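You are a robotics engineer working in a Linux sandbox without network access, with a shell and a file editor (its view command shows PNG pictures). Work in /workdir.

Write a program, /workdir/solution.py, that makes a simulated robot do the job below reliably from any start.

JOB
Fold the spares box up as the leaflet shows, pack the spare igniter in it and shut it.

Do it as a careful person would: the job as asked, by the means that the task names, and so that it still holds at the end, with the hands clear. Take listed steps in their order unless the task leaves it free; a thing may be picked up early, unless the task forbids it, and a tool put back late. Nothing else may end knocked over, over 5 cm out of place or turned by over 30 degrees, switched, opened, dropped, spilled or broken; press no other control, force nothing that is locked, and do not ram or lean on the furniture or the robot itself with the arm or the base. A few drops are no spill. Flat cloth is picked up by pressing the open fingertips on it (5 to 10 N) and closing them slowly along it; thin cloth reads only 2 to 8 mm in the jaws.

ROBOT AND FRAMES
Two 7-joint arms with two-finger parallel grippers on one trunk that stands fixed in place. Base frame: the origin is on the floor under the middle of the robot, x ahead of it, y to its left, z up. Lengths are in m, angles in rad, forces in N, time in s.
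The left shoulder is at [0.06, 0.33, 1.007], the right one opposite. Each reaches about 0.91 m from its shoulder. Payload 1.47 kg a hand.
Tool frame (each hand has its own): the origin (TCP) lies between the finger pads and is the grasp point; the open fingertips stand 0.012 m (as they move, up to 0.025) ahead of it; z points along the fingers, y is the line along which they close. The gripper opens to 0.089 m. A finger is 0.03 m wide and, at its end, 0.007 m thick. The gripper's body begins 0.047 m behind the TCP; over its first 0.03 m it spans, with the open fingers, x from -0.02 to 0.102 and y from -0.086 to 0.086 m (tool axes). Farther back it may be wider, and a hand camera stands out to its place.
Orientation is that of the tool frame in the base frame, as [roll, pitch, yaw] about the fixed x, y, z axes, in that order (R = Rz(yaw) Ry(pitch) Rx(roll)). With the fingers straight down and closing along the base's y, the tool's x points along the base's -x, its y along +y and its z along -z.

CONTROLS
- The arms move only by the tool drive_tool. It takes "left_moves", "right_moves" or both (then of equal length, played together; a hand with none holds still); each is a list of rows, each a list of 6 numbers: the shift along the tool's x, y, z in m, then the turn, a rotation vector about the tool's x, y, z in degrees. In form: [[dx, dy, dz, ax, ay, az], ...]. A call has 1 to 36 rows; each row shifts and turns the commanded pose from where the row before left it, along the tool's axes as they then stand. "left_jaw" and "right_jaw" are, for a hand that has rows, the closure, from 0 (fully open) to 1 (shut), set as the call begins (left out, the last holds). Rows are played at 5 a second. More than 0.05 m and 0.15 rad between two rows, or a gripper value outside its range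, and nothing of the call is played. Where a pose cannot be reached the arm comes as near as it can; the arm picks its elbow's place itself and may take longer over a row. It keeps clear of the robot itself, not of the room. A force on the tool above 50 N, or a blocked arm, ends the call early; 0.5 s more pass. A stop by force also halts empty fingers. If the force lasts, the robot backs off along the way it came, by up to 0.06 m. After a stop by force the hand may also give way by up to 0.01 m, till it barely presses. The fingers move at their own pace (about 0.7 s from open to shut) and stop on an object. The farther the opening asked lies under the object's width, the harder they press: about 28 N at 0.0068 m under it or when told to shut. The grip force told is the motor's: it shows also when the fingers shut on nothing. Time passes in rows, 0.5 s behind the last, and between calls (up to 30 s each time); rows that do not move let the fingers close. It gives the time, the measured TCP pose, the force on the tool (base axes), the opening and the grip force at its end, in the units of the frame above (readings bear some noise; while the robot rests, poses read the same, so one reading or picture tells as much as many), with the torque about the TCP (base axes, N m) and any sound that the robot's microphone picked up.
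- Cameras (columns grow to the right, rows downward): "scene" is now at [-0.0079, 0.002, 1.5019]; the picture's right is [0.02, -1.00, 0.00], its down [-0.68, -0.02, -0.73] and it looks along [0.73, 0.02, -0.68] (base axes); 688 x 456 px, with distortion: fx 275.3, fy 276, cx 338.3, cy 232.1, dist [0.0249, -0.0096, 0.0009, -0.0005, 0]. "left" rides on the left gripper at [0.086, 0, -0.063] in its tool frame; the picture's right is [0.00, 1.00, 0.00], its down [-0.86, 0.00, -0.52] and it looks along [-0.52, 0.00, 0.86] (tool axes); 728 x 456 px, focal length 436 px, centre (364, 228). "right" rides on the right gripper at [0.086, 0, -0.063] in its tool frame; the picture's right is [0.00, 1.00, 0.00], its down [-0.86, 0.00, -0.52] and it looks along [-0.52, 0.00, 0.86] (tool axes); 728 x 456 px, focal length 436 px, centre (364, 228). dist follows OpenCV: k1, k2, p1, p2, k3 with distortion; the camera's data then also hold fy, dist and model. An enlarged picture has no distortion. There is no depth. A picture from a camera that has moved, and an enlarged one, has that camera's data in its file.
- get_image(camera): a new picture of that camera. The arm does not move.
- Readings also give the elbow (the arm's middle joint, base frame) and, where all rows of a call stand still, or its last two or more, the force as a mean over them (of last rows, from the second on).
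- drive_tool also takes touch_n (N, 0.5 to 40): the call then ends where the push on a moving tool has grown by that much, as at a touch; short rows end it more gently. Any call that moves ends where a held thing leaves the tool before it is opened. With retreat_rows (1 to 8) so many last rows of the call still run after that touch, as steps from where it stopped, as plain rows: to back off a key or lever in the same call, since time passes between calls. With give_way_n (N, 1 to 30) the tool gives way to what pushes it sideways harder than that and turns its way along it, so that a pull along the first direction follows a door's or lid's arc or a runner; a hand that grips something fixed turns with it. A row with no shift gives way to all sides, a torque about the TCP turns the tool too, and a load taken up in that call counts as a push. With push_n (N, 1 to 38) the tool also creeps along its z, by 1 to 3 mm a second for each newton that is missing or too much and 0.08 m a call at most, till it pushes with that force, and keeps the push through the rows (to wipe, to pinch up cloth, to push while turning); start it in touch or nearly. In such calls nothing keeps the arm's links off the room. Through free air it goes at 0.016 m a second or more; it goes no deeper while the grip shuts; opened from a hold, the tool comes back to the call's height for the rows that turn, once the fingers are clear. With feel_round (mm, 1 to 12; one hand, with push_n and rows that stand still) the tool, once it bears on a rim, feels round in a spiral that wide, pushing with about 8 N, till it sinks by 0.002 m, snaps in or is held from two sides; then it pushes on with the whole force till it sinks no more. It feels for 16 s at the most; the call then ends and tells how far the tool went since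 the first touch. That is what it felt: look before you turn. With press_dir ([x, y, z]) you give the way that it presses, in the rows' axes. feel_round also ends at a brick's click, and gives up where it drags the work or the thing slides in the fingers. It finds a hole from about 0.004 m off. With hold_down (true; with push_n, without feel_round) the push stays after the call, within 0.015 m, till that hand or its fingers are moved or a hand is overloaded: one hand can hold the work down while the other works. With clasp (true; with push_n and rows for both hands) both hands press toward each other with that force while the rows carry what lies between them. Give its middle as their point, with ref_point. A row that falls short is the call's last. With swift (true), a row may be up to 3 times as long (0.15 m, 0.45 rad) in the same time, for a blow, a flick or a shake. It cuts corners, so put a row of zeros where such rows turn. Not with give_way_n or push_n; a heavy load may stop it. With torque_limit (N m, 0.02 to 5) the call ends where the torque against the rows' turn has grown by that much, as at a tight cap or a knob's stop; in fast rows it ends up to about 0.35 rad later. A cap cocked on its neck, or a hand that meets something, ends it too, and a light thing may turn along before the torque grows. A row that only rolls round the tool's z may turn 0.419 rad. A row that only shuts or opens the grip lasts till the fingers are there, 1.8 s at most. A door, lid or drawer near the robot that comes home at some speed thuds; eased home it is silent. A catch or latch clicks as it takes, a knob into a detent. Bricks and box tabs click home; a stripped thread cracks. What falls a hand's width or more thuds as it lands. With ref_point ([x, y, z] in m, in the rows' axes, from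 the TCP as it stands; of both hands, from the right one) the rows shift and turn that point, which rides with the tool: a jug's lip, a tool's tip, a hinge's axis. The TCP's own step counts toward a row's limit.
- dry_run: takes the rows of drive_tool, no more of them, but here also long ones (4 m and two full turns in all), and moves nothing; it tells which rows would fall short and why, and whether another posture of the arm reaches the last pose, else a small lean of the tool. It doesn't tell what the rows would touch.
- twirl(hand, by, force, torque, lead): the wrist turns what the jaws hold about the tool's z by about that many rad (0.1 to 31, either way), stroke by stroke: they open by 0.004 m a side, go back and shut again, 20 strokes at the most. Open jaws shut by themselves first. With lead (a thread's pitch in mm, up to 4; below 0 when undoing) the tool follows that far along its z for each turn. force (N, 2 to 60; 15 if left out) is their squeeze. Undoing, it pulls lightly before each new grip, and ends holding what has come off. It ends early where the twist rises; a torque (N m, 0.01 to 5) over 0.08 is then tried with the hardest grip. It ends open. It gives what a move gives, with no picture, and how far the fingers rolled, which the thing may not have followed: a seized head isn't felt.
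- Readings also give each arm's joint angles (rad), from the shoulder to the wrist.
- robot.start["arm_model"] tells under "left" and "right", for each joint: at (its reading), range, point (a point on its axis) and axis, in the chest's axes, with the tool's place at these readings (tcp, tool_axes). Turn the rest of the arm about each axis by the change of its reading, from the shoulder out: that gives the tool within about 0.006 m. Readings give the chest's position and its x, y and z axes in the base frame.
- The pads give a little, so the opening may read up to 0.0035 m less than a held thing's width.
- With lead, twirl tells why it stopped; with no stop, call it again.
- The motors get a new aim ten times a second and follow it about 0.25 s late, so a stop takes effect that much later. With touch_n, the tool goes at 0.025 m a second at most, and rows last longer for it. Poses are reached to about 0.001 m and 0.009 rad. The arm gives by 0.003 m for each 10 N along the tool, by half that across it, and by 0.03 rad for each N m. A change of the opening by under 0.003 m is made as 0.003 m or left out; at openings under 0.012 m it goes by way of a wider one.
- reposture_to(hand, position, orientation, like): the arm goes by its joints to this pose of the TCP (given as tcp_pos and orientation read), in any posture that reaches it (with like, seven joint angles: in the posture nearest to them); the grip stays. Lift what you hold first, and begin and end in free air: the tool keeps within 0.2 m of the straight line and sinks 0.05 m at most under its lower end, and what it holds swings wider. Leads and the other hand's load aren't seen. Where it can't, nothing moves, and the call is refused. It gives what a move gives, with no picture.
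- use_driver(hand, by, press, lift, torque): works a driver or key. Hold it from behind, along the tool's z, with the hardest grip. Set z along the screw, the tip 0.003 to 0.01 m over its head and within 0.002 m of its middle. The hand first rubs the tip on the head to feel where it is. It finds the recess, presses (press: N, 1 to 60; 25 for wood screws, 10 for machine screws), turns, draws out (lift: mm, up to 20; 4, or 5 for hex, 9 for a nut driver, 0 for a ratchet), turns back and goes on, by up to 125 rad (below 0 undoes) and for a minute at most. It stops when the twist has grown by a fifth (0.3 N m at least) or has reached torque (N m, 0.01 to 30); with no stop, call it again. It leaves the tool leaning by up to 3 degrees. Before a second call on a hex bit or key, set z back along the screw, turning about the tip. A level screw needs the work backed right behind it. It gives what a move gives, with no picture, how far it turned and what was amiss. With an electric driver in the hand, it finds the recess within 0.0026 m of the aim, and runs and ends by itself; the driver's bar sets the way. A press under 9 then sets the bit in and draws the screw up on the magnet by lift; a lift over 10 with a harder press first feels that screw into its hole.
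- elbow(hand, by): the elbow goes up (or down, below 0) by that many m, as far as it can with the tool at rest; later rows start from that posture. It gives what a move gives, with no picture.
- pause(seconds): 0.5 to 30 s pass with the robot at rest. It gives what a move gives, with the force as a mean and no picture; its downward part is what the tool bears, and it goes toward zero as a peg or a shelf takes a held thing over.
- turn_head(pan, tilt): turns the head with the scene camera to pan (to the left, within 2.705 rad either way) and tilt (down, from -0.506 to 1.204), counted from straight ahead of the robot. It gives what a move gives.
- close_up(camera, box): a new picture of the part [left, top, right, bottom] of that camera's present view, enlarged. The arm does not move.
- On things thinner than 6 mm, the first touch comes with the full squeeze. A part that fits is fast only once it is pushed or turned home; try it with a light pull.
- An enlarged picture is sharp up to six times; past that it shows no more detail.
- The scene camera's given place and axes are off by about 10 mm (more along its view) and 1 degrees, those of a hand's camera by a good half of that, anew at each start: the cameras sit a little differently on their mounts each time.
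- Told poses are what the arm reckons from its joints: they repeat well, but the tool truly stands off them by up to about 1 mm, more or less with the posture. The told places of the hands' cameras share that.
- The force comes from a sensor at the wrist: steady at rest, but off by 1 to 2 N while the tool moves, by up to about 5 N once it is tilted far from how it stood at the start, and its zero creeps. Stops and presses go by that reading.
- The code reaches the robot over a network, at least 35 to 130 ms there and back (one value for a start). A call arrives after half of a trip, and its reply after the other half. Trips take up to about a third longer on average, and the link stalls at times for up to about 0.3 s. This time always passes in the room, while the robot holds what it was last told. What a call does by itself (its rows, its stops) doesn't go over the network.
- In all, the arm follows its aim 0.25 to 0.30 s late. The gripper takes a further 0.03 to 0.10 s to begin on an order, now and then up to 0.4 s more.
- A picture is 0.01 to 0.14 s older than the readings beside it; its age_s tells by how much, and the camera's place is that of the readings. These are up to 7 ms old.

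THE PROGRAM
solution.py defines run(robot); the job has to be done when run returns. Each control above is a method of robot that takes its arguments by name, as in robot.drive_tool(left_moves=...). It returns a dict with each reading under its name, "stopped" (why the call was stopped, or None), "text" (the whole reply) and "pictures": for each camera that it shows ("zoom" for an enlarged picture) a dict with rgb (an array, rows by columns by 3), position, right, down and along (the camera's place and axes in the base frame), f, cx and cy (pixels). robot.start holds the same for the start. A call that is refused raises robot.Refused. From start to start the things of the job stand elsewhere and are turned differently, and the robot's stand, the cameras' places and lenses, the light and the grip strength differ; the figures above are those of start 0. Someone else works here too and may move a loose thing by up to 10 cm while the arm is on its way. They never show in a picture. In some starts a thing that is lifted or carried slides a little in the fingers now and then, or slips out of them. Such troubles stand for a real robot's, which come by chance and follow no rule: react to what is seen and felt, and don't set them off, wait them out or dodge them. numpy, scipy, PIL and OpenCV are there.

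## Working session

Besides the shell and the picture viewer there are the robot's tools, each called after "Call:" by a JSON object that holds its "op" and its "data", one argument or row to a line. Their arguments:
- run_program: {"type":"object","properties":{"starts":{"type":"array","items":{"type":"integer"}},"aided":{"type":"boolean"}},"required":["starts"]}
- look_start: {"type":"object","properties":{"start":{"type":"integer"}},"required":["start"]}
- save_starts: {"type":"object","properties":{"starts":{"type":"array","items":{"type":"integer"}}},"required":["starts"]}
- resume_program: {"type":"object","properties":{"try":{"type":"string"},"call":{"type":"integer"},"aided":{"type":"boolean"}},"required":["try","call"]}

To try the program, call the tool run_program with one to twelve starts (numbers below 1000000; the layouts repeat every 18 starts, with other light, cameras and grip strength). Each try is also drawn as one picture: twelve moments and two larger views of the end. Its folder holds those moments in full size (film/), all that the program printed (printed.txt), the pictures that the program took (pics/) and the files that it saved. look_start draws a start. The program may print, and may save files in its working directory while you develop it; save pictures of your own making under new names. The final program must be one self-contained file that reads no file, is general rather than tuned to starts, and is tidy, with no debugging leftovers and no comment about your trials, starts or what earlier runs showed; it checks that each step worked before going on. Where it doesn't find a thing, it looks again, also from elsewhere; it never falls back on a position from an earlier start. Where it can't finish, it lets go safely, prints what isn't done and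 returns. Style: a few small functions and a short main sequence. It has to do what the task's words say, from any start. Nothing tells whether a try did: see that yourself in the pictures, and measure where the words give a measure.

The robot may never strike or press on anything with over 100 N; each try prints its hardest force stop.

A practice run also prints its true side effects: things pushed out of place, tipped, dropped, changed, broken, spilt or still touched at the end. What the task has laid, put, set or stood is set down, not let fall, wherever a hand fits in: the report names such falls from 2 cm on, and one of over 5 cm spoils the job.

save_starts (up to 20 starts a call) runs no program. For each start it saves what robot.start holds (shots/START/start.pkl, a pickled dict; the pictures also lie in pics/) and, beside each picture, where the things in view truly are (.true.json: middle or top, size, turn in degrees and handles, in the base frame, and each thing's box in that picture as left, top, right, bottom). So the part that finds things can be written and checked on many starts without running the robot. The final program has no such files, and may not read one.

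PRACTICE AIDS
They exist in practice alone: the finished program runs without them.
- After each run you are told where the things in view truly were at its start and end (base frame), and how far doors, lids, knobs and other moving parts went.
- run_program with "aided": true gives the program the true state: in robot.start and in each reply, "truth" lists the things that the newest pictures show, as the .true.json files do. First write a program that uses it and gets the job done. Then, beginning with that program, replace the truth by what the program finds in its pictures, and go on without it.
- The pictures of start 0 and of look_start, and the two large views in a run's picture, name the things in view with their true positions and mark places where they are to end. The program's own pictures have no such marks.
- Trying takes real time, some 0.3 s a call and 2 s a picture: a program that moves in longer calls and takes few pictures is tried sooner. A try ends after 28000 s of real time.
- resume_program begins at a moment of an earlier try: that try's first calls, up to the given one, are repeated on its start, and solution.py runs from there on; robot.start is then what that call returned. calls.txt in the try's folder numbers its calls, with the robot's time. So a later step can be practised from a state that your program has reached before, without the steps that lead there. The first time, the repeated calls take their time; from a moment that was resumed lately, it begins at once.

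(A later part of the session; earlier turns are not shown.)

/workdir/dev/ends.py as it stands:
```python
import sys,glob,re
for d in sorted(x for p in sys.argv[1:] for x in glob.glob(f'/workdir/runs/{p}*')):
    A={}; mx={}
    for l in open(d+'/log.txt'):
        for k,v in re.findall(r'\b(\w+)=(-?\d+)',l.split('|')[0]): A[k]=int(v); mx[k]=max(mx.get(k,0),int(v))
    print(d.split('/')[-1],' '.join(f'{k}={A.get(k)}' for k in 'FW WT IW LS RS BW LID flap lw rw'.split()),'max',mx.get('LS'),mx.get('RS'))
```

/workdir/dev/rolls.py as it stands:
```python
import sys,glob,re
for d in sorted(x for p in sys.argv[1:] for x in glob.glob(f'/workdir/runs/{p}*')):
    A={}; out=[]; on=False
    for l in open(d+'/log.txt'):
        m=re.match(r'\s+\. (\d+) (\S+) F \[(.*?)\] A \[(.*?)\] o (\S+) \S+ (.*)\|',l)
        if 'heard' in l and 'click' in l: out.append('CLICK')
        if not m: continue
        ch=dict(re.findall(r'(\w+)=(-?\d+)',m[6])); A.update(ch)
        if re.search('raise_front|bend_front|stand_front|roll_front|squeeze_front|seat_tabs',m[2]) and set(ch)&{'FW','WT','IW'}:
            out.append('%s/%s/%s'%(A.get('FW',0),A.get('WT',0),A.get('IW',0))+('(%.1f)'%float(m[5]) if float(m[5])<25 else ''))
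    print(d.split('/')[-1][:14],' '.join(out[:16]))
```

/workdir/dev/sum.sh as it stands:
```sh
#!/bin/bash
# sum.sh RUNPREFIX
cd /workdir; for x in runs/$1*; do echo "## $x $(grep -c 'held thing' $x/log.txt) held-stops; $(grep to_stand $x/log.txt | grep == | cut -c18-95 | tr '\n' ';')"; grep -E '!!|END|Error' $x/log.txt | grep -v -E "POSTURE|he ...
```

Call:
{"op": "run_program", "data": {
  "starts": [2024,2025,2026,2028,2029,2030,2031,2032,2033,2035,2036,2037],
  "aided": true
}}

```text
start 2024: the program ran to its end; ended at 842 s after 391 calls; force stops 0; side effects: none; picture: runs/078_start2024/film.png
truly, at the start (base frame, m): spares box middle [0.561, 0.11, 0.741], turned 14.0 degrees; spare igniter middle [0.523, -0.232, 0.756], turned -156.0 degrees; spares box inside top [0.56, 0.111, 0.743], turned 14.0 degrees; spares box left back ear middle [0.432, 0.171, 0.741], turned to 0.0 degrees (shut 90.0, open 0.0); spares box left lid wing middle [0.421, 0.26, 0.741], turned to 0.0 degrees (shut 90.0, open 0.0); spares box left side middle [0.453, 0.083, 0.741], turned to 0.0 degrees (shut 90.0, open 0.0); spares box back wall middle [0.539, 0.198, 0.741], turned to -0.0 degrees (shut 90.0, open 0.0); spares box lid middle [0.519, 0.281, 0.741], turned to -0.0 degrees (shut 90.0, open 0.0); spares box left front ear middle [0.475, -0.006, 0.741], turned to -0.0 degrees (shut 90.0, open 0.0); spares box lid flap middle [0.499, 0.36, 0.741], turned to 0.0 degrees (shut 90.0, open 0.0); spares box front wall middle [0.582, 0.022, 0.741], turned to -0.0 degrees (shut 90.0, open 0.0); spares box right back ear middle [0.646, 0.224, 0.741], turned to 0.0 degrees (shut 90.0, open 0.0); spares box right lid wing middle [0.615, 0.308,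 0.741], turned to 0.0 degrees (shut 90.0, open 0.0); spares box wall top middle [0.589, -0.005, 0.741], turned to -0.0 degrees (shut 90.0, open 0.0); spares box right side middle [0.668, 0.136, 0.741], turned to 0.0 degrees (shut 90.0, open 0.0); spares box inner wall middle [0.595, -0.031, 0.741], turned to 0.0 degrees (shut 90.0, open 0.0)
truly, at the end (base frame, m): spares box middle [0.482, 0.025, 0.741], turned -1.0 degrees; spares box inside top [0.482, 0.026, 0.743], turned -1.0 degrees
truly, parts that move: spares box left back ear turns from 90 (shut) to 0 (open) degrees: 0 at the start, -22.2 to 144.2 on the way, 89.4 at the end; spares box left lid wing turns from 90 (shut) to 0 (open) degrees: 0 at the start, 0 to 154.7 on the way, 91.6 at the end; spares box left side turns from 90 (shut) to 0 (open) degrees: 0 at the start, 0 to 144.1 on the way, 89.2 at the end; spares box back wall turns from 90 (shut) to 0 (open) degrees: -0 at the start, -0.3 to 90.5 on the way, 87.4 at the end; spares box lid turns from 90 (shut) to 0 (open) degrees: -0 at the start, -0.3 to 92.5 on the way, 92.5 at the end; spares box left front ear turns from 90 (shut) to 0 (open) degrees: -0 at the start, -22.3 to 145.2 on the way, 89.6 at the end; spares box lid flap turns from 90 (shut) to 0 (open) degrees: 0 at the start, -1 to 105.4 on the way, 87.1 at the end; spares box front wall turns from 90 (shut) to 0 (open) degrees: -0 at the start, -0 to 90.6 on the way, 89.4 at the end

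start 2025: the program ran to its end; ended at 819 s after 376 calls; force stops 0; side effects: none; picture: runs/078_start2025/film.png
truly, at the start (base frame, m): spares box middle [0.553, -0.073, 0.741], turned 172.0 degrees; spare igniter middle [0.783, -0.293, 0.756], turned -72.0 degrees; spares box inside top [0.553, -0.075, 0.743], turned 172.0 degrees; spares box right lid wing middle [0.43, -0.238, 0.741], turned to 0.0 degrees (shut 90.0, open 0.0); spares box lid flap middle [0.519, -0.328, 0.741], turned to 0.0 degrees (shut 90.0, open 0.0); spares box lid middle [0.53, -0.248, 0.741], turned to -0.0 degrees (shut 90.0, open 0.0); spares box right back ear middle [0.432, -0.148, 0.741], turned to 0.0 degrees (shut 90.0, open 0.0); spares box right front ear middle [0.455, 0.033, 0.741], turned to -0.0 degrees (shut 90.0, open 0.0); spares box back wall middle [0.541, -0.163, 0.741], turned to -0.0 degrees (shut 90.0, open 0.0); spares box right side middle [0.443, -0.059, 0.741], turned to -0.0 degrees (shut 90.0, open 0.0); spares box left lid wing middle [0.628, -0.264, 0.741], turned to 0.0 degrees (shut 90.0, open 0.0); spares box wall top middle [0.568, 0.044, 0.741], turned to -0.0 degrees (shut 90.0, open 0.0); spares box front wall middle [0.565, 0.017, 0.741], turned to -0.0 degrees (shut 90.0, open 0.0); spares box inner wall middle [0.572, 0.07, 0.741], turned to 0.0 degrees (shut 90.0, open 0.0); spares box left back ear middle [0.651, -0.177, 0.741], turned to 0.0 degrees (shut 90.0, open 0.0); spares box left side middle [0.663, -0.088, 0.741], turned to -0.0 degrees (shut 90.0, open 0.0)
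truly, at the end (base frame, m): spares box middle [0.53, 0.044, 0.741], turned 179.0 degrees; spare igniter middle [0.535, 0.044, 0.759], turned -1.0 degrees
truly, parts that move: spares box right lid wing turns from 90 (shut) to 0 (open) degrees: 0 at the start, 0 to 154.6 on the way, 91.5 at the end; spares box lid flap turns from 90 (shut) to 0 (open) degrees: 0 at the start, -0.2 to 102.3 on the way, 86.6 at the end; spares box lid turns from 90 (shut) to 0 (open) degrees: -0 at the start, -0.4 to 93.1 on the way, 93.1 at the end; spares box right back ear turns from 90 (shut) to 0 (open) degrees: 0 at the start, -25.3 to 144.3 on the way, 89.4 at the end; spares box right front ear turns from 90 (shut) to 0 (open) degrees: -0 at the start, -25.3 to 144.4 on the way, 89.6 at the end; spares box back wall turns from 90 (shut) to 0 (open) degrees: -0 at the start, -0 to 90.5 on the way, 87.4 at the end; spares box right side turns from 90 (shut) to 0 (open) degrees: -0 at the start, -0 to 145.2 on the way, 89.3 at the end; spares box left lid wing turns from 90 (shut) to 0 (open) degrees: 0 at the start, 0 to 155.2 on the way, 92 at the end

start 2026: the program ran to its end; ended at 832 s after 390 calls; force stops 0; side effects: none; picture: runs/078_start2026/film.png
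truly, at the start (base frame, m): spares box middle [0.597, 0.236, 0.741], turned -177.0 degrees; spare igniter middle [0.487, -0.064, 0.756], turned 72.0 degrees; spares box inside top [0.597, 0.234, 0.743], turned -177.0 degrees; spares box right side middle [0.486, 0.23, 0.741], turned to 0.0 degrees (shut 90.0, open 0.0); spares box right front ear middle [0.482, 0.323, 0.741], turned to -0.0 degrees (shut 90.0, open 0.0); spares box right lid wing middle [0.505, 0.052, 0.741], turned to 0.0 degrees (shut 90.0, open 0.0); spares box right back ear middle [0.491, 0.14, 0.741], turned to 0.0 degrees (shut 90.0, open 0.0); spares box lid flap middle [0.609, -0.021, 0.741], turned to 0.0 degrees (shut 90.0, open 0.0); spares box front wall middle [0.593, 0.326, 0.741], turned to -0.0 degrees (shut 90.0, open 0.0); spares box wall top middle [0.591, 0.354, 0.741], turned to -0.0 degrees (shut 90.0, open 0.0); spares box lid middle [0.605, 0.059, 0.741], turned to -0.0 degrees (shut 90.0, open 0.0); spares box back wall middle [0.601, 0.145, 0.741], turned to -0.0 degrees (shut 90.0, open 0.0); spares box inner wall middle [0.59, 0.381, 0.741], turned to 0.0 degrees (shut 90.0, open 0.0)
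truly, at the end (base frame, m): spares box middle [0.428, -0.016, 0.741], turned -177.0 degrees; spare igniter middle [0.432, -0.015, 0.759], turned -177.0 degrees; scrap tray middle [0.62, -0.7, 0.757], turned -90.0 degrees
truly, parts that move: spares box right side turns from 90 (shut) to 0 (open) degrees: 0 at the start, 0 to 144.6 on the way, 89.3 at the end; spares box right front ear turns from 90 (shut) to 0 (open) degrees: -0 at the start, -23.8 to 144.5 on the way, 89.6 at the end; spares box right lid wing turns from 90 (shut) to 0 (open) degrees: 0 at the start, 0 to 155.2 on the way, 91.7 at the end; spares box right back ear turns from 90 (shut) to 0 (open) degrees: 0 at the start, -23.8 to 148.4 on the way, 89.4 at the end; spares box lid flap turns from 90 (shut) to 0 (open) degrees: 0 at the start, -0.9 to 104.2 on the way, 86.5 at the end; spares box front wall turns from 90 (shut) to 0 (open) degrees: -0 at the start, -0 to 90.6 on the way, 89.4 at the end; spares box wall top turns from 90 (shut) to 0 (open) degrees: -0 at the start, -0.1 to 98 on the way, 89.3 at the end; spares box lid turns from 90 (shut) to 0 (open) degrees: -0 at the start, -0.2 to 93.1 on the way, 93.1 at the end

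start 2028: the program ran to its end; ended at 857 s after 407 calls; force stops 0; side effects: none; picture: runs/078_start2028/film.png
truly, at the start (base frame, m): spares box middle [0.568, 0.255, 0.741], turned -15.0 degrees; spare igniter middle [0.706, -0.016, 0.756], turned -33.0 degrees; spares box inside top [0.568, 0.256, 0.743], turned -15.0 degrees; spares box left front ear middle [0.437, 0.193, 0.741], turned to -0.0 degrees (shut 90.0, open 0.0); spares box left side middle [0.461, 0.283, 0.741], turned to 0.0 degrees (shut 90.0, open 0.0); spares box left back ear middle [0.484, 0.37, 0.741], turned to 0.0 degrees (shut 90.0, open 0.0); spares box front wall middle [0.544, 0.167, 0.741], turned to -0.0 degrees (shut 90.0, open 0.0); spares box wall top middle [0.537, 0.14, 0.741], turned to -0.0 degrees (shut 90.0, open 0.0); spares box inner wall middle [0.531, 0.114, 0.741], turned to 0.0 degrees (shut 90.0, open 0.0); spares box back wall middle [0.591, 0.342, 0.741], turned to -0.0 degrees (shut 90.0, open 0.0); spares box left lid wing middle [0.517, 0.453, 0.741], turned to 0.0 degrees (shut 90.0, open 0.0); spares box lid middle [0.613, 0.425, 0.741], turned to -0.0 degrees (shut 90.0, open 0.0); spares box right front ear middle [0.651, 0.137, 0.741], turned to -0.0 degrees (shut 90.0, open 0.0); spares box right side middle [0.675, 0.226, 0.741], turned to 0.0 degrees (shut 90.0, open 0.0)
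truly, at the end (base frame, m): spares box middle [0.422, 0.03, 0.741], turned -1.0 degrees; spares box left back ear middle [0.364, 0.095, 0.766], turned to 89.4 degrees (shut 90.0, open 0.0); scrap tray middle [0.62, -0.7, 0.757], turned -90.0 degrees; spares box back wall middle [0.424, 0.098, 0.766], turned to 87.4 degrees (shut 90.0, open 0.0)
truly, parts that move: spares box left front ear turns from 90 (shut) to 0 (open) degrees: -0 at the start, -22.7 to 143.7 on the way, 89.6 at the end; spares box left side turns from 90 (shut) to 0 (open) degrees: 0 at the start, 0 to 144.2 on the way, 89.2 at the end; spares box left back ear turns from 90 (shut) to 0 (open) degrees: 0 at the start, -22.7 to 147.6 on the way, 89.4 at the end; spares box front wall turns from 90 (shut) to 0 (open) degrees: -0 at the start, -0 to 90.5 on the way, 89.4 at the end; spares box wall top turns from 90 (shut) to 0 (open) degrees: -0 at the start, -0 to 98.3 on the way, 88.7 at the end; spares box inner wall turns from 90 (shut) to 0 (open) degrees: 0 at the start, -1.5 to 109 on the way, 90.5 at the end; spares box back wall turns from 90 (shut) to 0 (open) degrees: -0 at the start, -0.1 to 90.5 on the way, 87.4 at the end; spares box left lid wing turns from 90 (shut) to 0 (open) degrees: 0 at the start, 0 to 154.3 on the way, 91.3 at the end

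start 2029: the program ran to its end; ended at 869 s after 405 calls; force stops 0; side effects: none; picture: runs/078_start2029/film.png
truly, at the start (base frame, m): spares box middle [0.587, 0.013, 0.741], turned 34.0 degrees; spare igniter middle [0.67, -0.255, 0.756], turned 36.0 degrees; spares box inside top [0.586, 0.014, 0.743], turned 34.0 degrees; spares box right lid wing middle [0.57, 0.217, 0.741], turned to 0.0 degrees (shut 90.0, open 0.0); spares box lid middle [0.488, 0.159, 0.741], turned to -0.0 degrees (shut 90.0, open 0.0); spares box lid flap middle [0.443, 0.226, 0.741], turned to 0.0 degrees (shut 90.0, open 0.0); spares box back wall middle [0.536, 0.088, 0.741], turned to -0.0 degrees (shut 90.0, open 0.0); spares box right back ear middle [0.628, 0.149, 0.741], turned to 0.0 degrees (shut 90.0, open 0.0); spares box left lid wing middle [0.404, 0.106, 0.741], turned to 0.0 degrees (shut 90.0, open 0.0); spares box left back ear middle [0.445, 0.026, 0.741], turned to 0.0 degrees (shut 90.0, open 0.0); spares box right side middle [0.678, 0.074, 0.741], turned to -0.0 degrees (shut 90.0, open 0.0); spares box left side middle [0.495, -0.049, 0.741], turned to 0.0 degrees (shut 90.0, open 0.0); spares box front wall middle [0.637, -0.063, 0.741], turned to -0.0 degrees (shut 90.0, open 0.0); spares box right front ear middle [0.73, -0.003, 0.741], turned to -0.0 degrees (shut 90.0, open 0.0); spares box left front ear middle [0.546, -0.126, 0.741], turned to -0.0 degrees (shut 90.0, open 0.0); spares box wall top middle [0.652, -0.086, 0.741], turned to -0.0 degrees (shut 90.0, open 0.0)
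truly, at the end (base frame, m): spares box middle [0.532, -0.043, 0.741], turned 2.0 degrees; spares box inside top [0.531, -0.041, 0.743], turned 2.0 degrees
truly, parts that move: spares box right lid wing turns from 90 (shut) to 0 (open) degrees: 0 at the start, 0 to 153.5 on the way, 91.1 at the end; spares box lid turns from 90 (shut) to 0 (open) degrees: -0 at the start, -0.3 to 92.4 on the way, 92.4 at the end; spares box lid flap turns from 90 (shut) to 0 (open) degrees: 0 at the start, 0 to 102.8 on the way, 87.1 at the end; spares box back wall turns from 90 (shut) to 0 (open) degrees: -0 at the start, -0.1 to 90.5 on the way, 87.3 at the end; spares box right back ear turns from 90 (shut) to 0 (open) degrees: 0 at the start, -27.9 to 143.7 on the way, 89.4 at the end; spares box left lid wing turns from 90 (shut) to 0 (open) degrees: 0 at the start, 0 to 155.1 on the way, 91.9 at the end; spares box left back ear turns from 90 (shut) to 0 (open) degrees: 0 at the start, -26.6 to 143.4 on the way, 89.4 at the end; spares box right side turns from 90 (shut) to 0 (open) degrees: -0 at the start, -0 to 146.6 on the way, 89.6 at the end

start 2030: the program ran to its end; ended at 825 s after 391 calls; force stops 0; side effects: none; picture: runs/078_start2030/film.png
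truly, at the start (base frame, m): spares box middle [0.648, 0.087, 0.741], turned -12.0 degrees; spare igniter middle [0.554, -0.134, 0.756], turned 6.0 degrees; spares box inside top [0.649, 0.088, 0.743], turned -12.0 degrees; spares box left back ear middle [0.559, 0.198, 0.741], turned to 0.0 degrees (shut 90.0, open 0.0); spares box left lid wing middle [0.588, 0.283, 0.741], turned to 0.0 degrees (shut 90.0, open 0.0); spares box left side middle [0.54, 0.11, 0.741], turned to 0.0 degrees (shut 90.0, open 0.0); spares box back wall middle [0.667, 0.175, 0.741], turned to -0.0 degrees (shut 90.0, open 0.0); spares box left front ear middle [0.521, 0.019, 0.741], turned to -0.0 degrees (shut 90.0, open 0.0); spares box lid middle [0.685, 0.259, 0.741], turned to -0.0 degrees (shut 90.0, open 0.0); spares box inner wall middle [0.618, -0.055, 0.741], turned to 0.0 degrees (shut 90.0, open 0.0); spares box wall top middle [0.624, -0.029, 0.741], turned to -0.0 degrees (shut 90.0, open 0.0); spares box lid flap middle [0.702, 0.338, 0.741], turned to 0.0 degrees (shut 90.0, open 0.0); spares box front wall middle [0.629, -0.002, 0.741], turned to -0.0 degrees (shut 90.0, open 0.0); spares box right lid wing middle [0.784, 0.241, 0.741], turned to 0.0 degrees (shut 90.0, open 0.0); spares box right back ear middle [0.775, 0.152, 0.741], turned to 0.0 degrees (shut 90.0, open 0.0)
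truly, at the end (base frame, m): spares box middle [0.482, 0.026, 0.741], turned -4.0 degrees; spares box inside top [0.483, 0.027, 0.743], turned -4.0 degrees
truly, parts that move: spares box left back ear turns from 90 (shut) to 0 (open) degrees: 0 at the start, -27.9 to 150.2 on the way, 89.4 at the end; spares box left lid wing turns from 90 (shut) to 0 (open) degrees: 0 at the start, 0 to 151.9 on the way, 89.7 at the end; spares box left side turns from 90 (shut) to 0 (open) degrees: 0 at the start, 0 to 146.5 on the way, 89.6 at the end; spares box back wall turns from 90 (shut) to 0 (open) degrees: -0 at the start, -0.1 to 90.5 on the way, 87.4 at the end; spares box left front ear turns from 90 (shut) to 0 (open) degrees: -0 at the start, -27.9 to 142.4 on the way, 89.6 at the end; spares box lid turns from 90 (shut) to 0 (open) degrees: -0 at the start, -0.2 to 92.9 on the way, 92.9 at the end; spares box inner wall turns from 90 (shut) to 0 (open) degrees: 0 at the start, -1.5 to 109.2 on the way, 91.9 at the end; spares box wall top turns from 90 (shut) to 0 (open) degrees: -0 at the start, -0.1 to 98.3 on the way, 87.2 at the end

start 2031: the program ran to its end; ended at 806 s after 374 calls; force stops 0; side effects: none; picture: runs/078_start2031/film.png
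truly, at the start (base frame, m): spares box middle [0.394, 0.003, 0.741], turned -40.0 degrees; spare igniter middle [0.506, -0.19, 0.756], turned -64.0 degrees; spares box inside top [0.395, 0.004, 0.743], turned -40.0 degrees; spares box right front ear middle [0.418, -0.14, 0.741], turned to -0.0 degrees (shut 90.0, open 0.0); spares box right side middle [0.478, -0.069, 0.741], turned to -0.0 degrees (shut 90.0, open 0.0); spares box back wall middle [0.453, 0.072, 0.741], turned to -0.0 degrees (shut 90.0, open 0.0); spares box lid middle [0.509, 0.137, 0.741], turned to -0.0 degrees (shut 90.0, open 0.0); spares box left back ear middle [0.369, 0.143, 0.741], turned to 0.0 degrees (shut 90.0, open 0.0); spares box wall top middle [0.318, -0.087, 0.741], turned to -0.0 degrees (shut 90.0, open 0.0); spares box inner wall middle [0.3, -0.108, 0.741], turned to -0.0 degrees (shut 90.0, open 0.0); spares box left lid wing middle [0.435, 0.204, 0.741], turned to 0.0 degrees (shut 90.0, open 0.0); spares box front wall middle [0.335, -0.067, 0.741], turned to -0.0 degrees (shut 90.0, open 0.0); spares box right back ear middle [0.537, -0.001, 0.741], turned to 0.0 degrees (shut 90.0, open 0.0); spares box right lid wing middle [0.587, 0.074, 0.741], turned to 0.0 degrees (shut 90.0, open 0.0); spares box left side middle [0.31, 0.074, 0.741], turned to -0.0 degrees (shut 90.0, open 0.0); spares box lid flap middle [0.561, 0.198, 0.741], turned to 0.0 degrees (shut 90.0, open 0.0)
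truly, at the end (base frame, m): spares box middle [0.384, 0.023, 0.741], turned -1.0 degrees; spare igniter middle [0.384, 0.019, 0.759], turned -1.0 degrees; spares box inside top [0.384, 0.024, 0.743], turned -1.0 degrees
truly, parts that move: spares box right front ear turns from 90 (shut) to 0 (open) degrees: -0 at the start, -23.8 to 144.1 on the way, 89.6 at the end; spares box right side turns from 90 (shut) to 0 (open) degrees: -0 at the start, -0 to 144.6 on the way, 89.2 at the end; spares box back wall turns from 90 (shut) to 0 (open) degrees: -0 at the start, -0.1 to 90.5 on the way, 87.4 at the end; spares box lid turns from 90 (shut) to 0 (open) degrees: -0 at the start, -0.2 to 92.6 on the way, 92.6 at the end; spares box left back ear turns from 90 (shut) to 0 (open) degrees: 0 at the start, -24.6 to 145.8 on the way, 89.4 at the end; spares box wall top turns from 90 (shut) to 0 (open) degrees: -0 at the start, -0.2 to 98.4 on the way, 85.8 at the end; spares box inner wall turns from 90 (shut) to 0 (open) degrees: -0 at the start, -1 to 108.9 on the way, 93.4 at the end; spares box left lid wing turns from 90 (shut) to 0 (open) degrees: 0 at the start, 0 to 156.7 on the way, 92.7 at the end

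start 2032: the program ran to its end; ended at 849 s after 384 calls; force stops 0; side effects: none; picture: runs/078_start2032/film.png
truly, at the start (base frame, m): spares box middle [0.541, 0.136, 0.741], turned 160.0 degrees; spare igniter middle [0.653, -0.193, 0.756], turned 31.0 degrees; spares box inside top [0.541, 0.135, 0.743], turned 160.0 degrees; spares box right front ear middle [0.469, 0.261, 0.741], turned to -0.0 degrees (shut 90.0, open 0.0); spares box right side middle [0.437, 0.174, 0.741], turned to 0.0 degrees (shut 90.0, open 0.0); spares box front wall middle [0.572, 0.222, 0.741], turned to -0.0 degrees (shut 90.0, open 0.0); spares box wall top middle [0.581, 0.247, 0.741], turned to -0.0 degrees (shut 90.0, open 0.0); spares box inner wall middle [0.59, 0.273, 0.741], turned to 0.0 degrees (shut 90.0, open 0.0); spares box right back ear middle [0.407, 0.089, 0.741], turned to 0.0 degrees (shut 90.0, open 0.0); spares box back wall middle [0.511, 0.051, 0.741], turned to -0.0 degrees (shut 90.0, open 0.0); spares box left front ear middle [0.677, 0.186, 0.741], turned to -0.0 degrees (shut 90.0, open 0.0); spares box left side middle [0.646, 0.099, 0.741], turned to 0.0 degrees (shut 90.0, open 0.0); spares box right lid wing middle [0.387, 0.001, 0.741], turned to 0.0 degrees (shut 90.0, open 0.0); scrap tray middle [0.67, -0.85, 0.757], turned -90.0 degrees; spares box left back ear middle [0.615, 0.014, 0.741], turned to 0.0 degrees (shut 90.0, open 0.0); spares box lid middle [0.482, -0.03, 0.741], turned to -0.0 degrees (shut 90.0, open 0.0)
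truly, at the end (base frame, m): spares box middle [0.477, -0.023, 0.741], turned -178.0 degrees; spare igniter middle [0.48, -0.023, 0.759], turned 1.0 degrees
truly, parts that move: spares box right front ear turns from 90 (shut) to 0 (open) degrees: -0 at the start, -21 to 144.9 on the way, 89.6 at the end; spares box right side turns from 90 (shut) to 0 (open) degrees: 0 at the start, 0 to 143.6 on the way, 89.2 at the end; spares box front wall turns from 90 (shut) to 0 (open) degrees: -0 at the start, -0 to 90.7 on the way, 89.4 at the end; spares box wall top turns from 90 (shut) to 0 (open) degrees: -0 at the start, -0.1 to 98.4 on the way, 87.6 at the end; spares box inner wall turns from 90 (shut) to 0 (open) degrees: 0 at the start, -0.8 to 109.4 on the way, 91.5 at the end; spares box right back ear turns from 90 (shut) to 0 (open) degrees: 0 at the start, -21 to 146 on the way, 89.4 at the end; spares box back wall turns from 90 (shut) to 0 (open) degrees: -0 at the start, -0.1 to 90.5 on the way, 87.4 at the end; spares box left front ear turns from 90 (shut) to 0 (open) degrees: -0 at the start, -27.9 to 143.2 on the way, 89.6 at the end

start 2033: the program ran to its end; ended at 804 s after 381 calls; force stops 0; side effects: none; picture: runs/078_start2033/film.png
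truly, at the start (base frame, m): spares box middle [0.492, 0.19, 0.741], turned -14.0 degrees; spare igniter middle [0.579, -0.12, 0.756], turned 29.0 degrees; spares box inside top [0.493, 0.192, 0.743], turned -14.0 degrees; spares box left back ear middle [0.406, 0.304, 0.741], turned to 0.0 degrees (shut 90.0, open 0.0); spares box left lid wing middle [0.438, 0.388, 0.741], turned to 0.0 degrees (shut 90.0, open 0.0); spares box back wall middle [0.514, 0.278, 0.741], turned to -0.0 degrees (shut 90.0, open 0.0); spares box lid middle [0.534, 0.361, 0.741], turned to -0.0 degrees (shut 90.0, open 0.0); spares box left side middle [0.385, 0.217, 0.741], turned to -0.0 degrees (shut 90.0, open 0.0); spares box lid flap middle [0.554, 0.44, 0.741], turned to 0.0 degrees (shut 90.0, open 0.0); spares box inner wall middle [0.458, 0.049, 0.741], turned to 0.0 degrees (shut 90.0, open 0.0); spares box wall top middle [0.464, 0.075, 0.741], turned to -0.0 degrees (shut 90.0, open 0.0); spares box left front ear middle [0.363, 0.127, 0.741], turned to -0.0 degrees (shut 90.0, open 0.0); spares box right lid wing middle [0.632, 0.34, 0.741], turned to 0.0 degrees (shut 90.0, open 0.0); spares box right back ear middle [0.621, 0.251, 0.741], turned to 0.0 degrees (shut 90.0, open 0.0); spares box front wall middle [0.47, 0.102, 0.741], turned to -0.0 degrees (shut 90.0, open 0.0); spares box right front ear middle [0.577, 0.074, 0.741], turned to -0.0 degrees (shut 90.0, open 0.0)
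truly, at the end (base frame, m): spares box middle [0.484, -0.005, 0.741], turned 0.0 degrees
truly, parts that move: spares box left back ear turns from 90 (shut) to 0 (open) degrees: 0 at the start, -26.6 to 143.4 on the way, 89.4 at the end; spares box left lid wing turns from 90 (shut) to 0 (open) degrees: 0 at the start, 0 to 155.7 on the way, 92 at the end; spares box back wall turns from 90 (shut) to 0 (open) degrees: -0 at the start, -0 to 90.5 on the way, 87.4 at the end; spares box lid turns from 90 (shut) to 0 (open) degrees: -0 at the start, -0.3 to 92.6 on the way, 92.6 at the end; spares box left side turns from 90 (shut) to 0 (open) degrees: -0 at the start, -0 to 145.7 on the way, 89.4 at the end; spares box lid flap turns from 90 (shut) to 0 (open) degrees: 0 at the start, -0.5 to 101.8 on the way, 86.9 at the end; spares box inner wall turns from 90 (shut) to 0 (open) degrees: 0 at the start, -0.8 to 109.7 on the way, 89 at the end; spares box wall top turns from 90 (shut) to 0 (open) degrees: -0 at the start, -0.1 to 98.4 on the way, 90.1 at the end

start 2035: the program ran to its end; ended at 884 s after 421 calls; force stops 0; side effects: none; picture: runs/078_start2035/film.png
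truly, at the start (base frame, m): spares box middle [0.529, 0.178, 0.741], turned 47.0 degrees; spare igniter middle [0.689, -0.119, 0.756], turned 58.0 degrees; spares box inside top [0.527, 0.179, 0.743], turned 47.0 degrees; spares box back wall middle [0.462, 0.24, 0.741], turned to -0.0 degrees (shut 90.0, open 0.0); spares box lid middle [0.4, 0.298, 0.741], turned to -0.0 degrees (shut 90.0, open 0.0); spares box right lid wing middle [0.466, 0.373, 0.741], turned to 0.0 degrees (shut 90.0, open 0.0); spares box right back ear middle [0.538, 0.32, 0.741], turned to 0.0 degrees (shut 90.0, open 0.0); spares box left lid wing middle [0.33, 0.227, 0.741], turned to 0.0 degrees (shut 90.0, open 0.0); spares box lid flap middle [0.341, 0.354, 0.741], turned to 0.0 degrees (shut 90.0, open 0.0); spares box left back ear middle [0.387, 0.159, 0.741], turned to 0.0 degrees (shut 90.0, open 0.0); spares box right side middle [0.604, 0.258, 0.741], turned to -0.0 degrees (shut 90.0, open 0.0); spares box left side middle [0.453, 0.097, 0.741], turned to 0.0 degrees (shut 90.0, open 0.0); spares box front wall middle [0.595, 0.116, 0.741], turned to -0.0 degrees (shut 90.0, open 0.0); spares box right front ear middle [0.672, 0.195, 0.741], turned to -0.0 degrees (shut 90.0, open 0.0); spares box wall top middle [0.615, 0.097, 0.741], turned to -0.0 degrees (shut 90.0, open 0.0); spares box left front ear middle [0.52, 0.034, 0.741], turned to -0.0 degrees (shut 90.0, open 0.0)
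truly, at the end (base frame, m): spares box middle [0.433, 0.027, 0.741], turned 0.0 degrees
truly, parts that move: spares box back wall turns from 90 (shut) to 0 (open) degrees: -0 at the start, -0.1 to 90.5 on the way, 87.4 at the end; spares box lid turns from 90 (shut) to 0 (open) degrees: -0 at the start, -0.4 to 93.3 on the way, 93.3 at the end; spares box right lid wing turns from 90 (shut) to 0 (open) degrees: 0 at the start, 0 to 153.5 on the way, 90.9 at the end; spares box right back ear turns from 90 (shut) to 0 (open) degrees: 0 at the start, -27.9 to 147.2 on the way, 89.4 at the end; spares box left lid wing turns from 90 (shut) to 0 (open) degrees: 0 at the start, 0 to 155 on the way, 91.7 at the end; spares box lid flap turns from 90 (shut) to 0 (open) degrees: 0 at the start, -1 to 102 on the way, 86.4 at the end; spares box left back ear turns from 90 (shut) to 0 (open) degrees: 0 at the start, -25.7 to 145.3 on the way, 89.4 at the end; spares box right side turns from 90 (shut) to 0 (open) degrees: -0 at the start, -0 to 146.6 on the way, 89.5 at the end

start 2036: the program ran to its end; ended at 914 s after 424 calls; force stops 0; side effects: none; picture: runs/078_start2036/film.png
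truly, at the start (base frame, m): spares box middle [0.428, -0.006, 0.741], turned -55.0 degrees; spare igniter middle [0.444, -0.241, 0.756], turned -78.0 degrees; spares box inside top [0.43, -0.005, 0.743], turned -55.0 degrees; spares box left back ear middle [0.439, 0.136, 0.741], turned to 0.0 degrees (shut 90.0, open 0.0); spares box left side middle [0.365, 0.085, 0.741], turned to 0.0 degrees (shut 90.0, open 0.0); spares box back wall middle [0.503, 0.046, 0.741], turned to -0.0 degrees (shut 90.0, open 0.0); spares box left lid wing middle [0.518, 0.178, 0.741], turned to 0.0 degrees (shut 90.0, open 0.0); spares box lid middle [0.573, 0.094, 0.741], turned to -0.0 degrees (shut 90.0, open 0.0); spares box left front ear middle [0.289, 0.032, 0.741], turned to -0.0 degrees (shut 90.0, open 0.0); spares box lid flap middle [0.639, 0.141, 0.741], turned to 0.0 degrees (shut 90.0, open 0.0); spares box front wall middle [0.354, -0.058, 0.741], turned to -0.0 degrees (shut 90.0, open 0.0); spares box right back ear middle [0.565, -0.045, 0.741], turned to 0.0 degrees (shut 90.0, open 0.0); spares box right lid wing middle [0.632, 0.014, 0.741], turned to 0.0 degrees (shut 90.0, open 0.0); spares box right side middle [0.491, -0.097, 0.741], turned to 0.0 degrees (shut 90.0, open 0.0); spares box wall top middle [0.331, -0.073, 0.741], turned to -0.0 degrees (shut 90.0, open 0.0); spares box inner wall middle [0.309, -0.089, 0.741], turned to -0.0 degrees (shut 90.0, open 0.0)
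truly, at the end (base frame, m): spares box middle [0.375, 0.03, 0.741], turned 0.0 degrees; spares box inside top [0.375, 0.032, 0.743], turned 0.0 degrees; spares box back wall middle [0.375, 0.098, 0.766], turned to 87.4 degrees (shut 90.0, open 0.0)
truly, parts that move: spares box left back ear turns from 90 (shut) to 0 (open) degrees: 0 at the start, -22 to 145.2 on the way, 89.4 at the end; spares box left side turns from 90 (shut) to 0 (open) degrees: 0 at the start, 0 to 144 on the way, 89.4 at the end; spares box back wall turns from 90 (shut) to 0 (open) degrees: -0 at the start, -0.1 to 90.5 on the way, 87.4 at the end; spares box left lid wing turns from 90 (shut) to 0 (open) degrees: 0 at the start, 0 to 151.7 on the way, 89.7 at the end; spares box lid turns from 90 (shut) to 0 (open) degrees: -0 at the start, -0.3 to 92.7 on the way, 92.7 at the end; spares box left front ear turns from 90 (shut) to 0 (open) degrees: -0 at the start, -22 to 144.4 on the way, 89.6 at the end; spares box lid flap turns from 90 (shut) to 0 (open) degrees: 0 at the start, -1 to 104 on the way, 86.9 at the end; spares box front wall turns from 90 (shut) to 0 (open) degrees: -0 at the start, -0 to 90.7 on the way, 89.4 at the end

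start 2037: the program ran to its end; ended at 919 s after 415 calls; force stops 0; side effects: none; picture: runs/078_start2037/film.png
truly, at the start (base frame, m): spares box middle [0.478, 0.163, 0.741], turned -164.0 degrees; spare igniter middle [0.663, -0.305, 0.756], turned -169.0 degrees; spares box inside top [0.478, 0.162, 0.743], turned -164.0 degrees; spares box front wall middle [0.453, 0.251, 0.741], turned to -0.0 degrees (shut 90.0, open 0.0); spares box wall top middle [0.445, 0.277, 0.741], turned to -0.0 degrees (shut 90.0, open 0.0); spares box inner wall middle [0.437, 0.303, 0.741], turned to 0.0 degrees (shut 90.0, open 0.0); spares box left front ear middle [0.558, 0.283, 0.741], turned to -0.0 degrees (shut 90.0, open 0.0); spares box left side middle [0.584, 0.194, 0.741], turned to 0.0 degrees (shut 90.0, open 0.0); spares box right front ear middle [0.346, 0.221, 0.741], turned to -0.0 degrees (shut 90.0, open 0.0); spares box right side middle [0.372, 0.132, 0.741], turned to 0.0 degrees (shut 90.0, open 0.0); spares box back wall middle [0.503, 0.076, 0.741], turned to -0.0 degrees (shut 90.0, open 0.0); spares box left back ear middle [0.609, 0.108, 0.741], turned to 0.0 degrees (shut 90.0, open 0.0); spares box right back ear middle [0.397, 0.046, 0.741], turned to 0.0 degrees (shut 90.0, open 0.0); spares box lid middle [0.527, -0.006, 0.741], turned to -0.0 degrees (shut 90.0, open 0.0); spares box left lid wing middle [0.624, 0.019, 0.741], turned to 0.0 degrees (shut 90.0, open 0.0); scrap tray middle [0.62, -0.9, 0.757], turned -90.0 degrees
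truly, at the end (base frame, m): spares box middle [0.419, -0.024, 0.741], turned 179.0 degrees; spare igniter middle [0.421, -0.022, 0.759], turned 179.0 degrees
truly, parts that move: spares box front wall turns from 90 (shut) to 0 (open) degrees: -0 at the start, -0 to 90.6 on the way, 89.4 at the end; spares box wall top turns from 90 (shut) to 0 (open) degrees: -0 at the start, -0 to 98.3 on the way, 88.2 at the end; spares box inner wall turns from 90 (shut) to 0 (open) degrees: 0 at the start, -1.5 to 109.5 on the way, 90.9 at the end; spares box left front ear turns from 90 (shut) to 0 (open) degrees: -0 at the start, -25.8 to 143.8 on the way, 89.6 at the end; spares box left side turns from 90 (shut) to 0 (open) degrees: 0 at the start, 0 to 145.4 on the way, 89.2 at the end; spares box right front ear turns from 90 (shut) to 0 (open) degrees: -0 at the start, -41.7 to 144 on the way, 89.6 at the end; spares box right side turns from 90 (shut) to 0 (open) degrees: 0 at the start, 0 to 149.8 on the way, 89.8 at the end; spares box back wall turns from 90 (shut) to 0 (open) degrees: -0 at the start, -0.1 to 90.5 on the way, 87.4 at the end
```

```bash
cd /workdir; dev/sum.sh 078; python3 dev/rolls.py 078 | cut -c1-90; python3 dev/ends.py 078
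```

```text
## runs/078_start2024 1 held-stops; call 99 t 175 err [ 0.9  0.1 -0.4] 0.4 [482.9  30.1 740.4] q;
END 391 
## runs/078_start2025 0 held-stops; call 83 t 161 err [ 0.4  0.3 -0.2] -0.5 [533.4  41.3 740.6] q;
  !!OFF 109 right 20
  !!OFF 110 right 20
  !!OFF 111 right 20
  !!OFF 112 right 20
  !!OFF 113 right 20
  !!OFF 114 right 20
  !!OFF 115 right 20
  !!OFF 116 right 20
  !!OFF 117 right 20
  !!OFF 118 right 20
  !!OFF 119 right 20
  !!OFF 121 right 20
  !! 317 fold_wing:1146 left hand out of reach, approached as far as the arm can: row 4 (row 4: the arm is stretched; short by 0.013 m and 0.0 rad)
END 376 
## runs/078_start2026 1 held-stops; call 99 t 186 err [ 1.9  1.  -0.6] -0.5 [430.9 -17.  740.2] q;
END 390 
## runs/078_start2028 1 held-stops; call 114 t 208 err [-0.6 -0.6 -0.1] -0.2 [431.4  31.4 740.7] q;
END 407 
## runs/078_start2029 1 held-stops; call 113 t 202 err [-0.2  1.  -0.4] 0.0 [533.8 -45.  740.4] q;
  !! 347 fold_wing:1146 right hand out of reach, approached as far as the arm can: row 6 (row 6: the arm is stretched; short by 0.008 m and 0.0 rad)
END 405 
## runs/078_start2030 1 held-stops; call 98 t 179 err [-1.1 -0.6 -1. ] -0.4 [481.9  30.4 739.8] q;
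END 391 
## runs/078_start2031 1 held-stops; call 80 t 153 err [ 1.9 -2.  -0.6] 0.1 [384.9  29.  740.2] q;
END 374 
## runs/078_start2032 1 held-stops; call 97 t 184 err [ 0.5  0.4 -0.9] -0.4 [481.5 -27.6 739.9] q;
END 384 
## runs/078_start2033 2 held-stops; call 83 t 152 err [ 1.2  0.7 -0.5] 0.7 [484.2  -2.3 740.3] q;
END 381 
## runs/078_start2035 2 held-stops; call 129 t 230 err [ 1.5 -1.3 -0.4] -0.4 [435.5  29.7 740.4] q;
END 421 
## runs/078_start2036 1 held-stops; call 139 t 258 err [-0.5  0.2 -0.7] 0.2 [381.5  31.2 740.1] q;
END 424 
## runs/078_start2037 1 held-stops; call 95 t 185 err [-1.  -0.2 -0.5] -0.4 [433.  -28.2 740.3] q;
END 415 
078_start2024 42/55/12 50/55/12 21/28/1 62/46/7 88/52/7 88/94/9 90/97/12 90/97/28 90/97/38
078_start2025 52/40/10 60/40/10 27/20/1 71/32/6 91/41/8 91/84/12 91/97/12 91/97/30 91/97/3
078_start2026 46/50/11 55/50/11 24/24/1 68/38/6 91/46/6 91/94/10 91/98/13 91/98/30 91/98/3
078_start2028 42/56/11 50/56/11 21/28/1 60/47/7 87/53/7 89/93/9 89/97/12 89/97/29 89/97/37
078_start2029 48/47/12 56/47/12 25/23/1 70/35/5 91/44/8 91/93/10 91/97/12 91/97/28 91/97/3
078_start2030 45/52/11 53/52/11 23/26/1 66/43/6 91/49/6 91/92/10 91/96/12 91/98/28 91/98/3
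078_start2031 48/47/11 57/47/11 25/23/1 70/35/5 91/45/8 91/82/15 91/97/12 91/97/29 91/97/3
078_start2032 47/47/11 55/47/11 24/24/1 69/37/6 91/44/6 91/90/11 91/96/11 91/98/28 91/98/4
078_start2033 46/49/11 55/49/11 24/24/1 68/37/6 91/45/6 91/94/10 91/97/13 91/97/29 91/97/3
078_start2035 50/44/10 58/44/10 26/23/1 71/34/5 91/43/8 91/86/12 91/97/12 91/97/29 91/97/3
078_start2036 49/46/10 58/46/10 26/23/1 70/34/5 91/45/8 91/95/11 91/97/13 91/97/30 91/97/3
078_start2037 44/53/11 52/53/11 23/26/1 65/42/6 90/47/6 87/96/10 90/96/12 90/98/27 90/98/3
078_start2024 FW=90 WT=90 IW=89 LS=88 RS=90 BW=87 LID=92 flap=87 lw=92 rw=92 max 144 147
078_start2025 FW=89 WT=88 IW=91 LS=89 RS=90 BW=87 LID=93 flap=87 lw=93 rw=92 max 147 144
078_start2026 FW=89 WT=89 IW=90 LS=89 RS=90 BW=87 LID=93 flap=87 lw=91 rw=93 max 146 145
078_start2028 FW=89 WT=90 IW=90 LS=90 RS=90 BW=87 LID=92 flap=87 lw=92 rw=92 max 144 146
078_start2029 FW=89 WT=90 IW=88 LS=90 RS=90 BW=87 LID=92 flap=87 lw=93 rw=92 max 146 147
078_start2030 FW=89 WT=87 IW=92 LS=90 RS=89 BW=87 LID=93 flap=87 lw=91 rw=90 max 145 146
078_start2031 FW=89 WT=86 IW=93 LS=90 RS=90 BW=87 LID=92 flap=87 lw=94 rw=92 max 145 145
078_start2032 FW=89 WT=89 IW=92 LS=89 RS=88 BW=87 LID=92 flap=87 lw=91 rw=94 max 147 144
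078_start2033 FW=89 WT=91 IW=88 LS=90 RS=90 BW=87 LID=92 flap=87 lw=93 rw=90 max 146 146
078_start2035 FW=89 WT=89 IW=90 LS=89 RS=89 BW=87 LID=93 flap=87 lw=93 rw=92 max 145 147
078_start2036 FW=89 WT=91 IW=88 LS=90 RS=89 BW=87 LID=93 flap=87 lw=91 rw=91 max 144 146
078_start2037 FW=90 WT=88 IW=91 LS=90 RS=89 BW=87 LID=92 flap=87 lw=95 rw=88 max 145 150
```

```bash
cd /workdir; grep -E 'fold_side:9[89]|wait<fold_side' runs/078_start2037/log.txt | cut -d'|' -f1 | cut -c1-130; for d in runs/07[78]*; do awk '/== get_ready/{f=1} /fold_side:98[89]/{n++} /== fold_side/{printf "%d ", n; n=0}' $d/log.txt; done; echo; sed -n '/^def fit_box/,/^def igniter_in/p' src/b_vision.py | head -120; grep -h 'fit q' runs/078*/log.txt | awk '{print $3}' | sort -n | head -20 | paste -sd' '
```

```text
    . 124 fold_side:985 F [-2.   1.   1.9] A [ 4.1 -0.  20.1] o 88.8 0.0 RS=111 
    . 125 fold_side:985 F [-5.2  1.2  6.3] A [ 4.3 -0.1 19.8] o 89.1 0.0 rbe=-7 rfe=-7 RS=139 
    . 126 fold_side:989 F [-5.6  1.2  6.6] A [ 4.3 -0.2 19.7] o 89.1 0.0 rbe=-13 rfe=-13 RS=141 
    . 127 fold_side:989 F [-6.4  1.1  7.6] A [ 4.3 -0.1 19.8] o 89.1 0.0 rbe=-16 rfe=-16 
    . 128 fold_side:989 F [-6.7  0.7  7.7] A [ 4.4 -0.2 19.7] o 89.1 0.0 rbe=-19 rfe=-19 RS=144 
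    . 129 fold_side:989 F [-6.8  0.6  9. ] A [ 4.5 -0.2 19.6] o 89.1 0.0 rbe=-23 rfe=-23 
    . 130 wait<fold_side:991 F [-5.4  0.5  7.6] A [ 4.4 -0.2 19.7] o 89.1 0.0 rbe=-28 rfe=-28 RS=146 
    . 131 fold_side:992 F [ 0.4 -0.3  0.3] A [ 3.9 -0.1 20.4] o 88.8 0.0 rbe=-13 rfe=-13 RS=87 
    . 149 fold_side:984 F [-0.  -0.5 -0.1] A [ 0.4  1.1 22.1] o 88.8 0.0  
    . 150 fold_side:985 F [-0.3 -0.4  0.8] A [ 0.5  0.9 21.5] o 88.8 0.0 RS=118 
    . 151 fold_side:985 F [-3.4 -0.3  2.9] A [ 0.5  1.1 22.1] o 88.8 0.0 rbe=-15 rfe=-15 RS=141 
    . 152 fold_side:989 F [-4.1 -0.2  4. ] A [ 0.7  1.  21.9] o 88.8 0.0 rbe=-18 rfe=-18 
    . 153 fold_side:989 F [-4.5 -0.3  4.8] A [ 0.6  0.9 21.9] o 88.8 0.0 rbe=-21 rfe=-21 RS=143 
    . 154 fold_side:989 F [-5.3 -0.6  5.7] A [ 0.7  0.9 21.6] o 89.1 0.0 rbe=-23 rfe=-23 
    . 155 fold_side:989 F [-5.  -0.8  7.2] A [ 0.9  0.9 21.5] o 89.1 0.0 rbe=-26 rfe=-26 RS=145 
    . 156 fold_side:989 F [-6.7 -1.3  7.4] A [ 1.   0.9 21.1] o 89.1 0.0 rbe=-28 rfe=-28 RS=147 
    . 157 fold_side:989 F [-7.7 -1.6  9.8] A [ 1.   0.8 21.5] o 89.1 0.0 rbe=-30 rfe=-30 
    . 158 wait<fold_side:991 F [-5.6 -1.3  7.2] A [ 1.2  0.9 21.2] o 89.1 0.0 rbe=-42 rfe=-42 RS=150 
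    . 159 fold_side:992 F [ 0.4 -0.1  0.1] A [ 0.8  1.  21.8] o 88.8 0.0 rbe=-21 rfe=-21 RS=89 
    . 192 fold_side:985 F [3.2 1.4 2.1] A [-5.1  0.3 23.1] o 88.8 0.0 LS=113 
    . 193 fold_side:985 F [5.5 1.2 4.9] A [-5.1  0.1 22.9] o 88.8 0.0 lbe=-4 lfe=-4 LS=137 
    . 194 fold_side:989 F [6.6 1.9 3.9] A [-5.3  0.3 23.3] o 89.1 0.0 lbe=-6 lfe=-6 
    . 195 fold_side:989 F [5.5 0.9 5.9] A [-5.1  0.4 23.2] o 89.1 0.0 lbe=-9 lfe=-9 LS=139 
    . 196 fold_side:989 F [6.  0.3 5.7] A [-4.9 -0.4 22.6] o 89.1 0.0 lbe=-12 lfe=-12 
    . 197 fold_side:989 F [6.2 0.9 6.9] A [-5.1  0.2 23.2] o 89.1 0.0 lbe=-14 lfe=-14 LS=141 
    . 198 fold_side:989 F [6.5 0.9 7.5] A [-5.1  0.3 23.2] o 89.1 0.0 lbe=-16 lfe=-16 
    . 199 fold_side:989 F [5.4 0.2 9.8] A [-5.   0.2 23.1] o 89.1 0.0 lbe=-18 lfe=-18 LS=143 
    . 200 wait<fold_side:991 F [5.  0.6 8.5] A [-5.   0.2 22.9] o 89.1 0.0 lbe=-26 lfe=-26 LS=145 
    . 201 fold_side:992 F [ 0.7  0.6 -0.1] A [-4.8  0.2 22.8] o 88.8 0.0 lbe=-12 lfe=-12 LS=87 
3 7 3 5 4 8 4 7 4 9 4 7 3 9 4 8 3 7 3 7 4 9 5 9 3 5 3 8 5 7 4 9 3 7 10 6 
def fit_box(view, box, angles, rise=0.0):
    """The box's place and the angles of its bent creases, refined, and the share of outline that fits."""
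    names = [name for name in angles if angles[name]]

    def state(change):
        bent = {name: angles[name] + by for name, by in zip(names, change[4:])}
        return nudged(box, *change[:4]), {**angles, **bent}

    spread = np.r_[0.02, 0.02, 5, rise, [6] * len(names)]
    box, angles = state(fit_outline([view], lambda change: [box_faces(*state(change))], spread))
    miss = view.misses(box_faces(box, angles))
    return box, angles, np.count_nonzero(np.abs(miss) < 3) / max(len(miss), 80)


def slip(camera, change):
    """The small motion (shift, then turn) given in a camera's own axes."""
    return camera @ turn_about(np.zeros(3), change[3:]) @ pose(change[:3]) @ np.linalg.inv(camera)


def align_cameras(hand_views, scene_view, box):
    """The flat blank's true place, and the motion that corrects the scene camera, which sees it at box.

    The hand's camera has seen the blank from opposite sides, which cancels the error of its mount.
    """
    start = search_box(hand_views[0], box, {}, [0])

    def from_hand(change):
        place = nudged(start, *change[:4])
        return [box_faces(slip(view.camera, change[4:]) @ place, {}) for view in hand_views]

    def from_scene(change):
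        return [box_faces(slip(scene_view.camera, change) @ box, {})]

    change = fit_outline(hand_views, from_hand, np.r_[0.03, 0.03, 5, 0.03, [0.004] * 3, [0.5] * 3])
    true_box = nudged(start, *change[:4])
    change = fit_outline([scene_view], from_scene, np.r_[[0.02] * 3, [1.5] * 3])
    return true_box, true_box @ np.linalg.inv(slip(scene_view.camera, change) @ box)


def igniter_cells(view):
    """The hull of the blue patch that is most like the igniter in size."""
    blue = morph(view.blue, cv2.MORPH_CLOSE, 15).astype("u1")
    hulls = map(cv2.convexHull, cv2.findContours(blue, cv2.RETR_EXTERNAL, cv2.CHAIN_APPROX_SIMPLE)[0])
    hulls = [hull for hull in hulls
             if 95 < max(cv2.minAreaRect(hull)[1]) < 190 and cv2.contourArea(hull) > 3000]
    return min(hulls, key=lambda hull: abs(cv2.contourArea(hull) - 7000), default=None)


def igniter_in(view):
0.64 0.64 0.66 0.67 0.71 0.72 0.73 0.73 0.74 0.74 0.76 0.77 0.77 0.77 0.77 0.78 0.78 0.78 0.78 0.78
```

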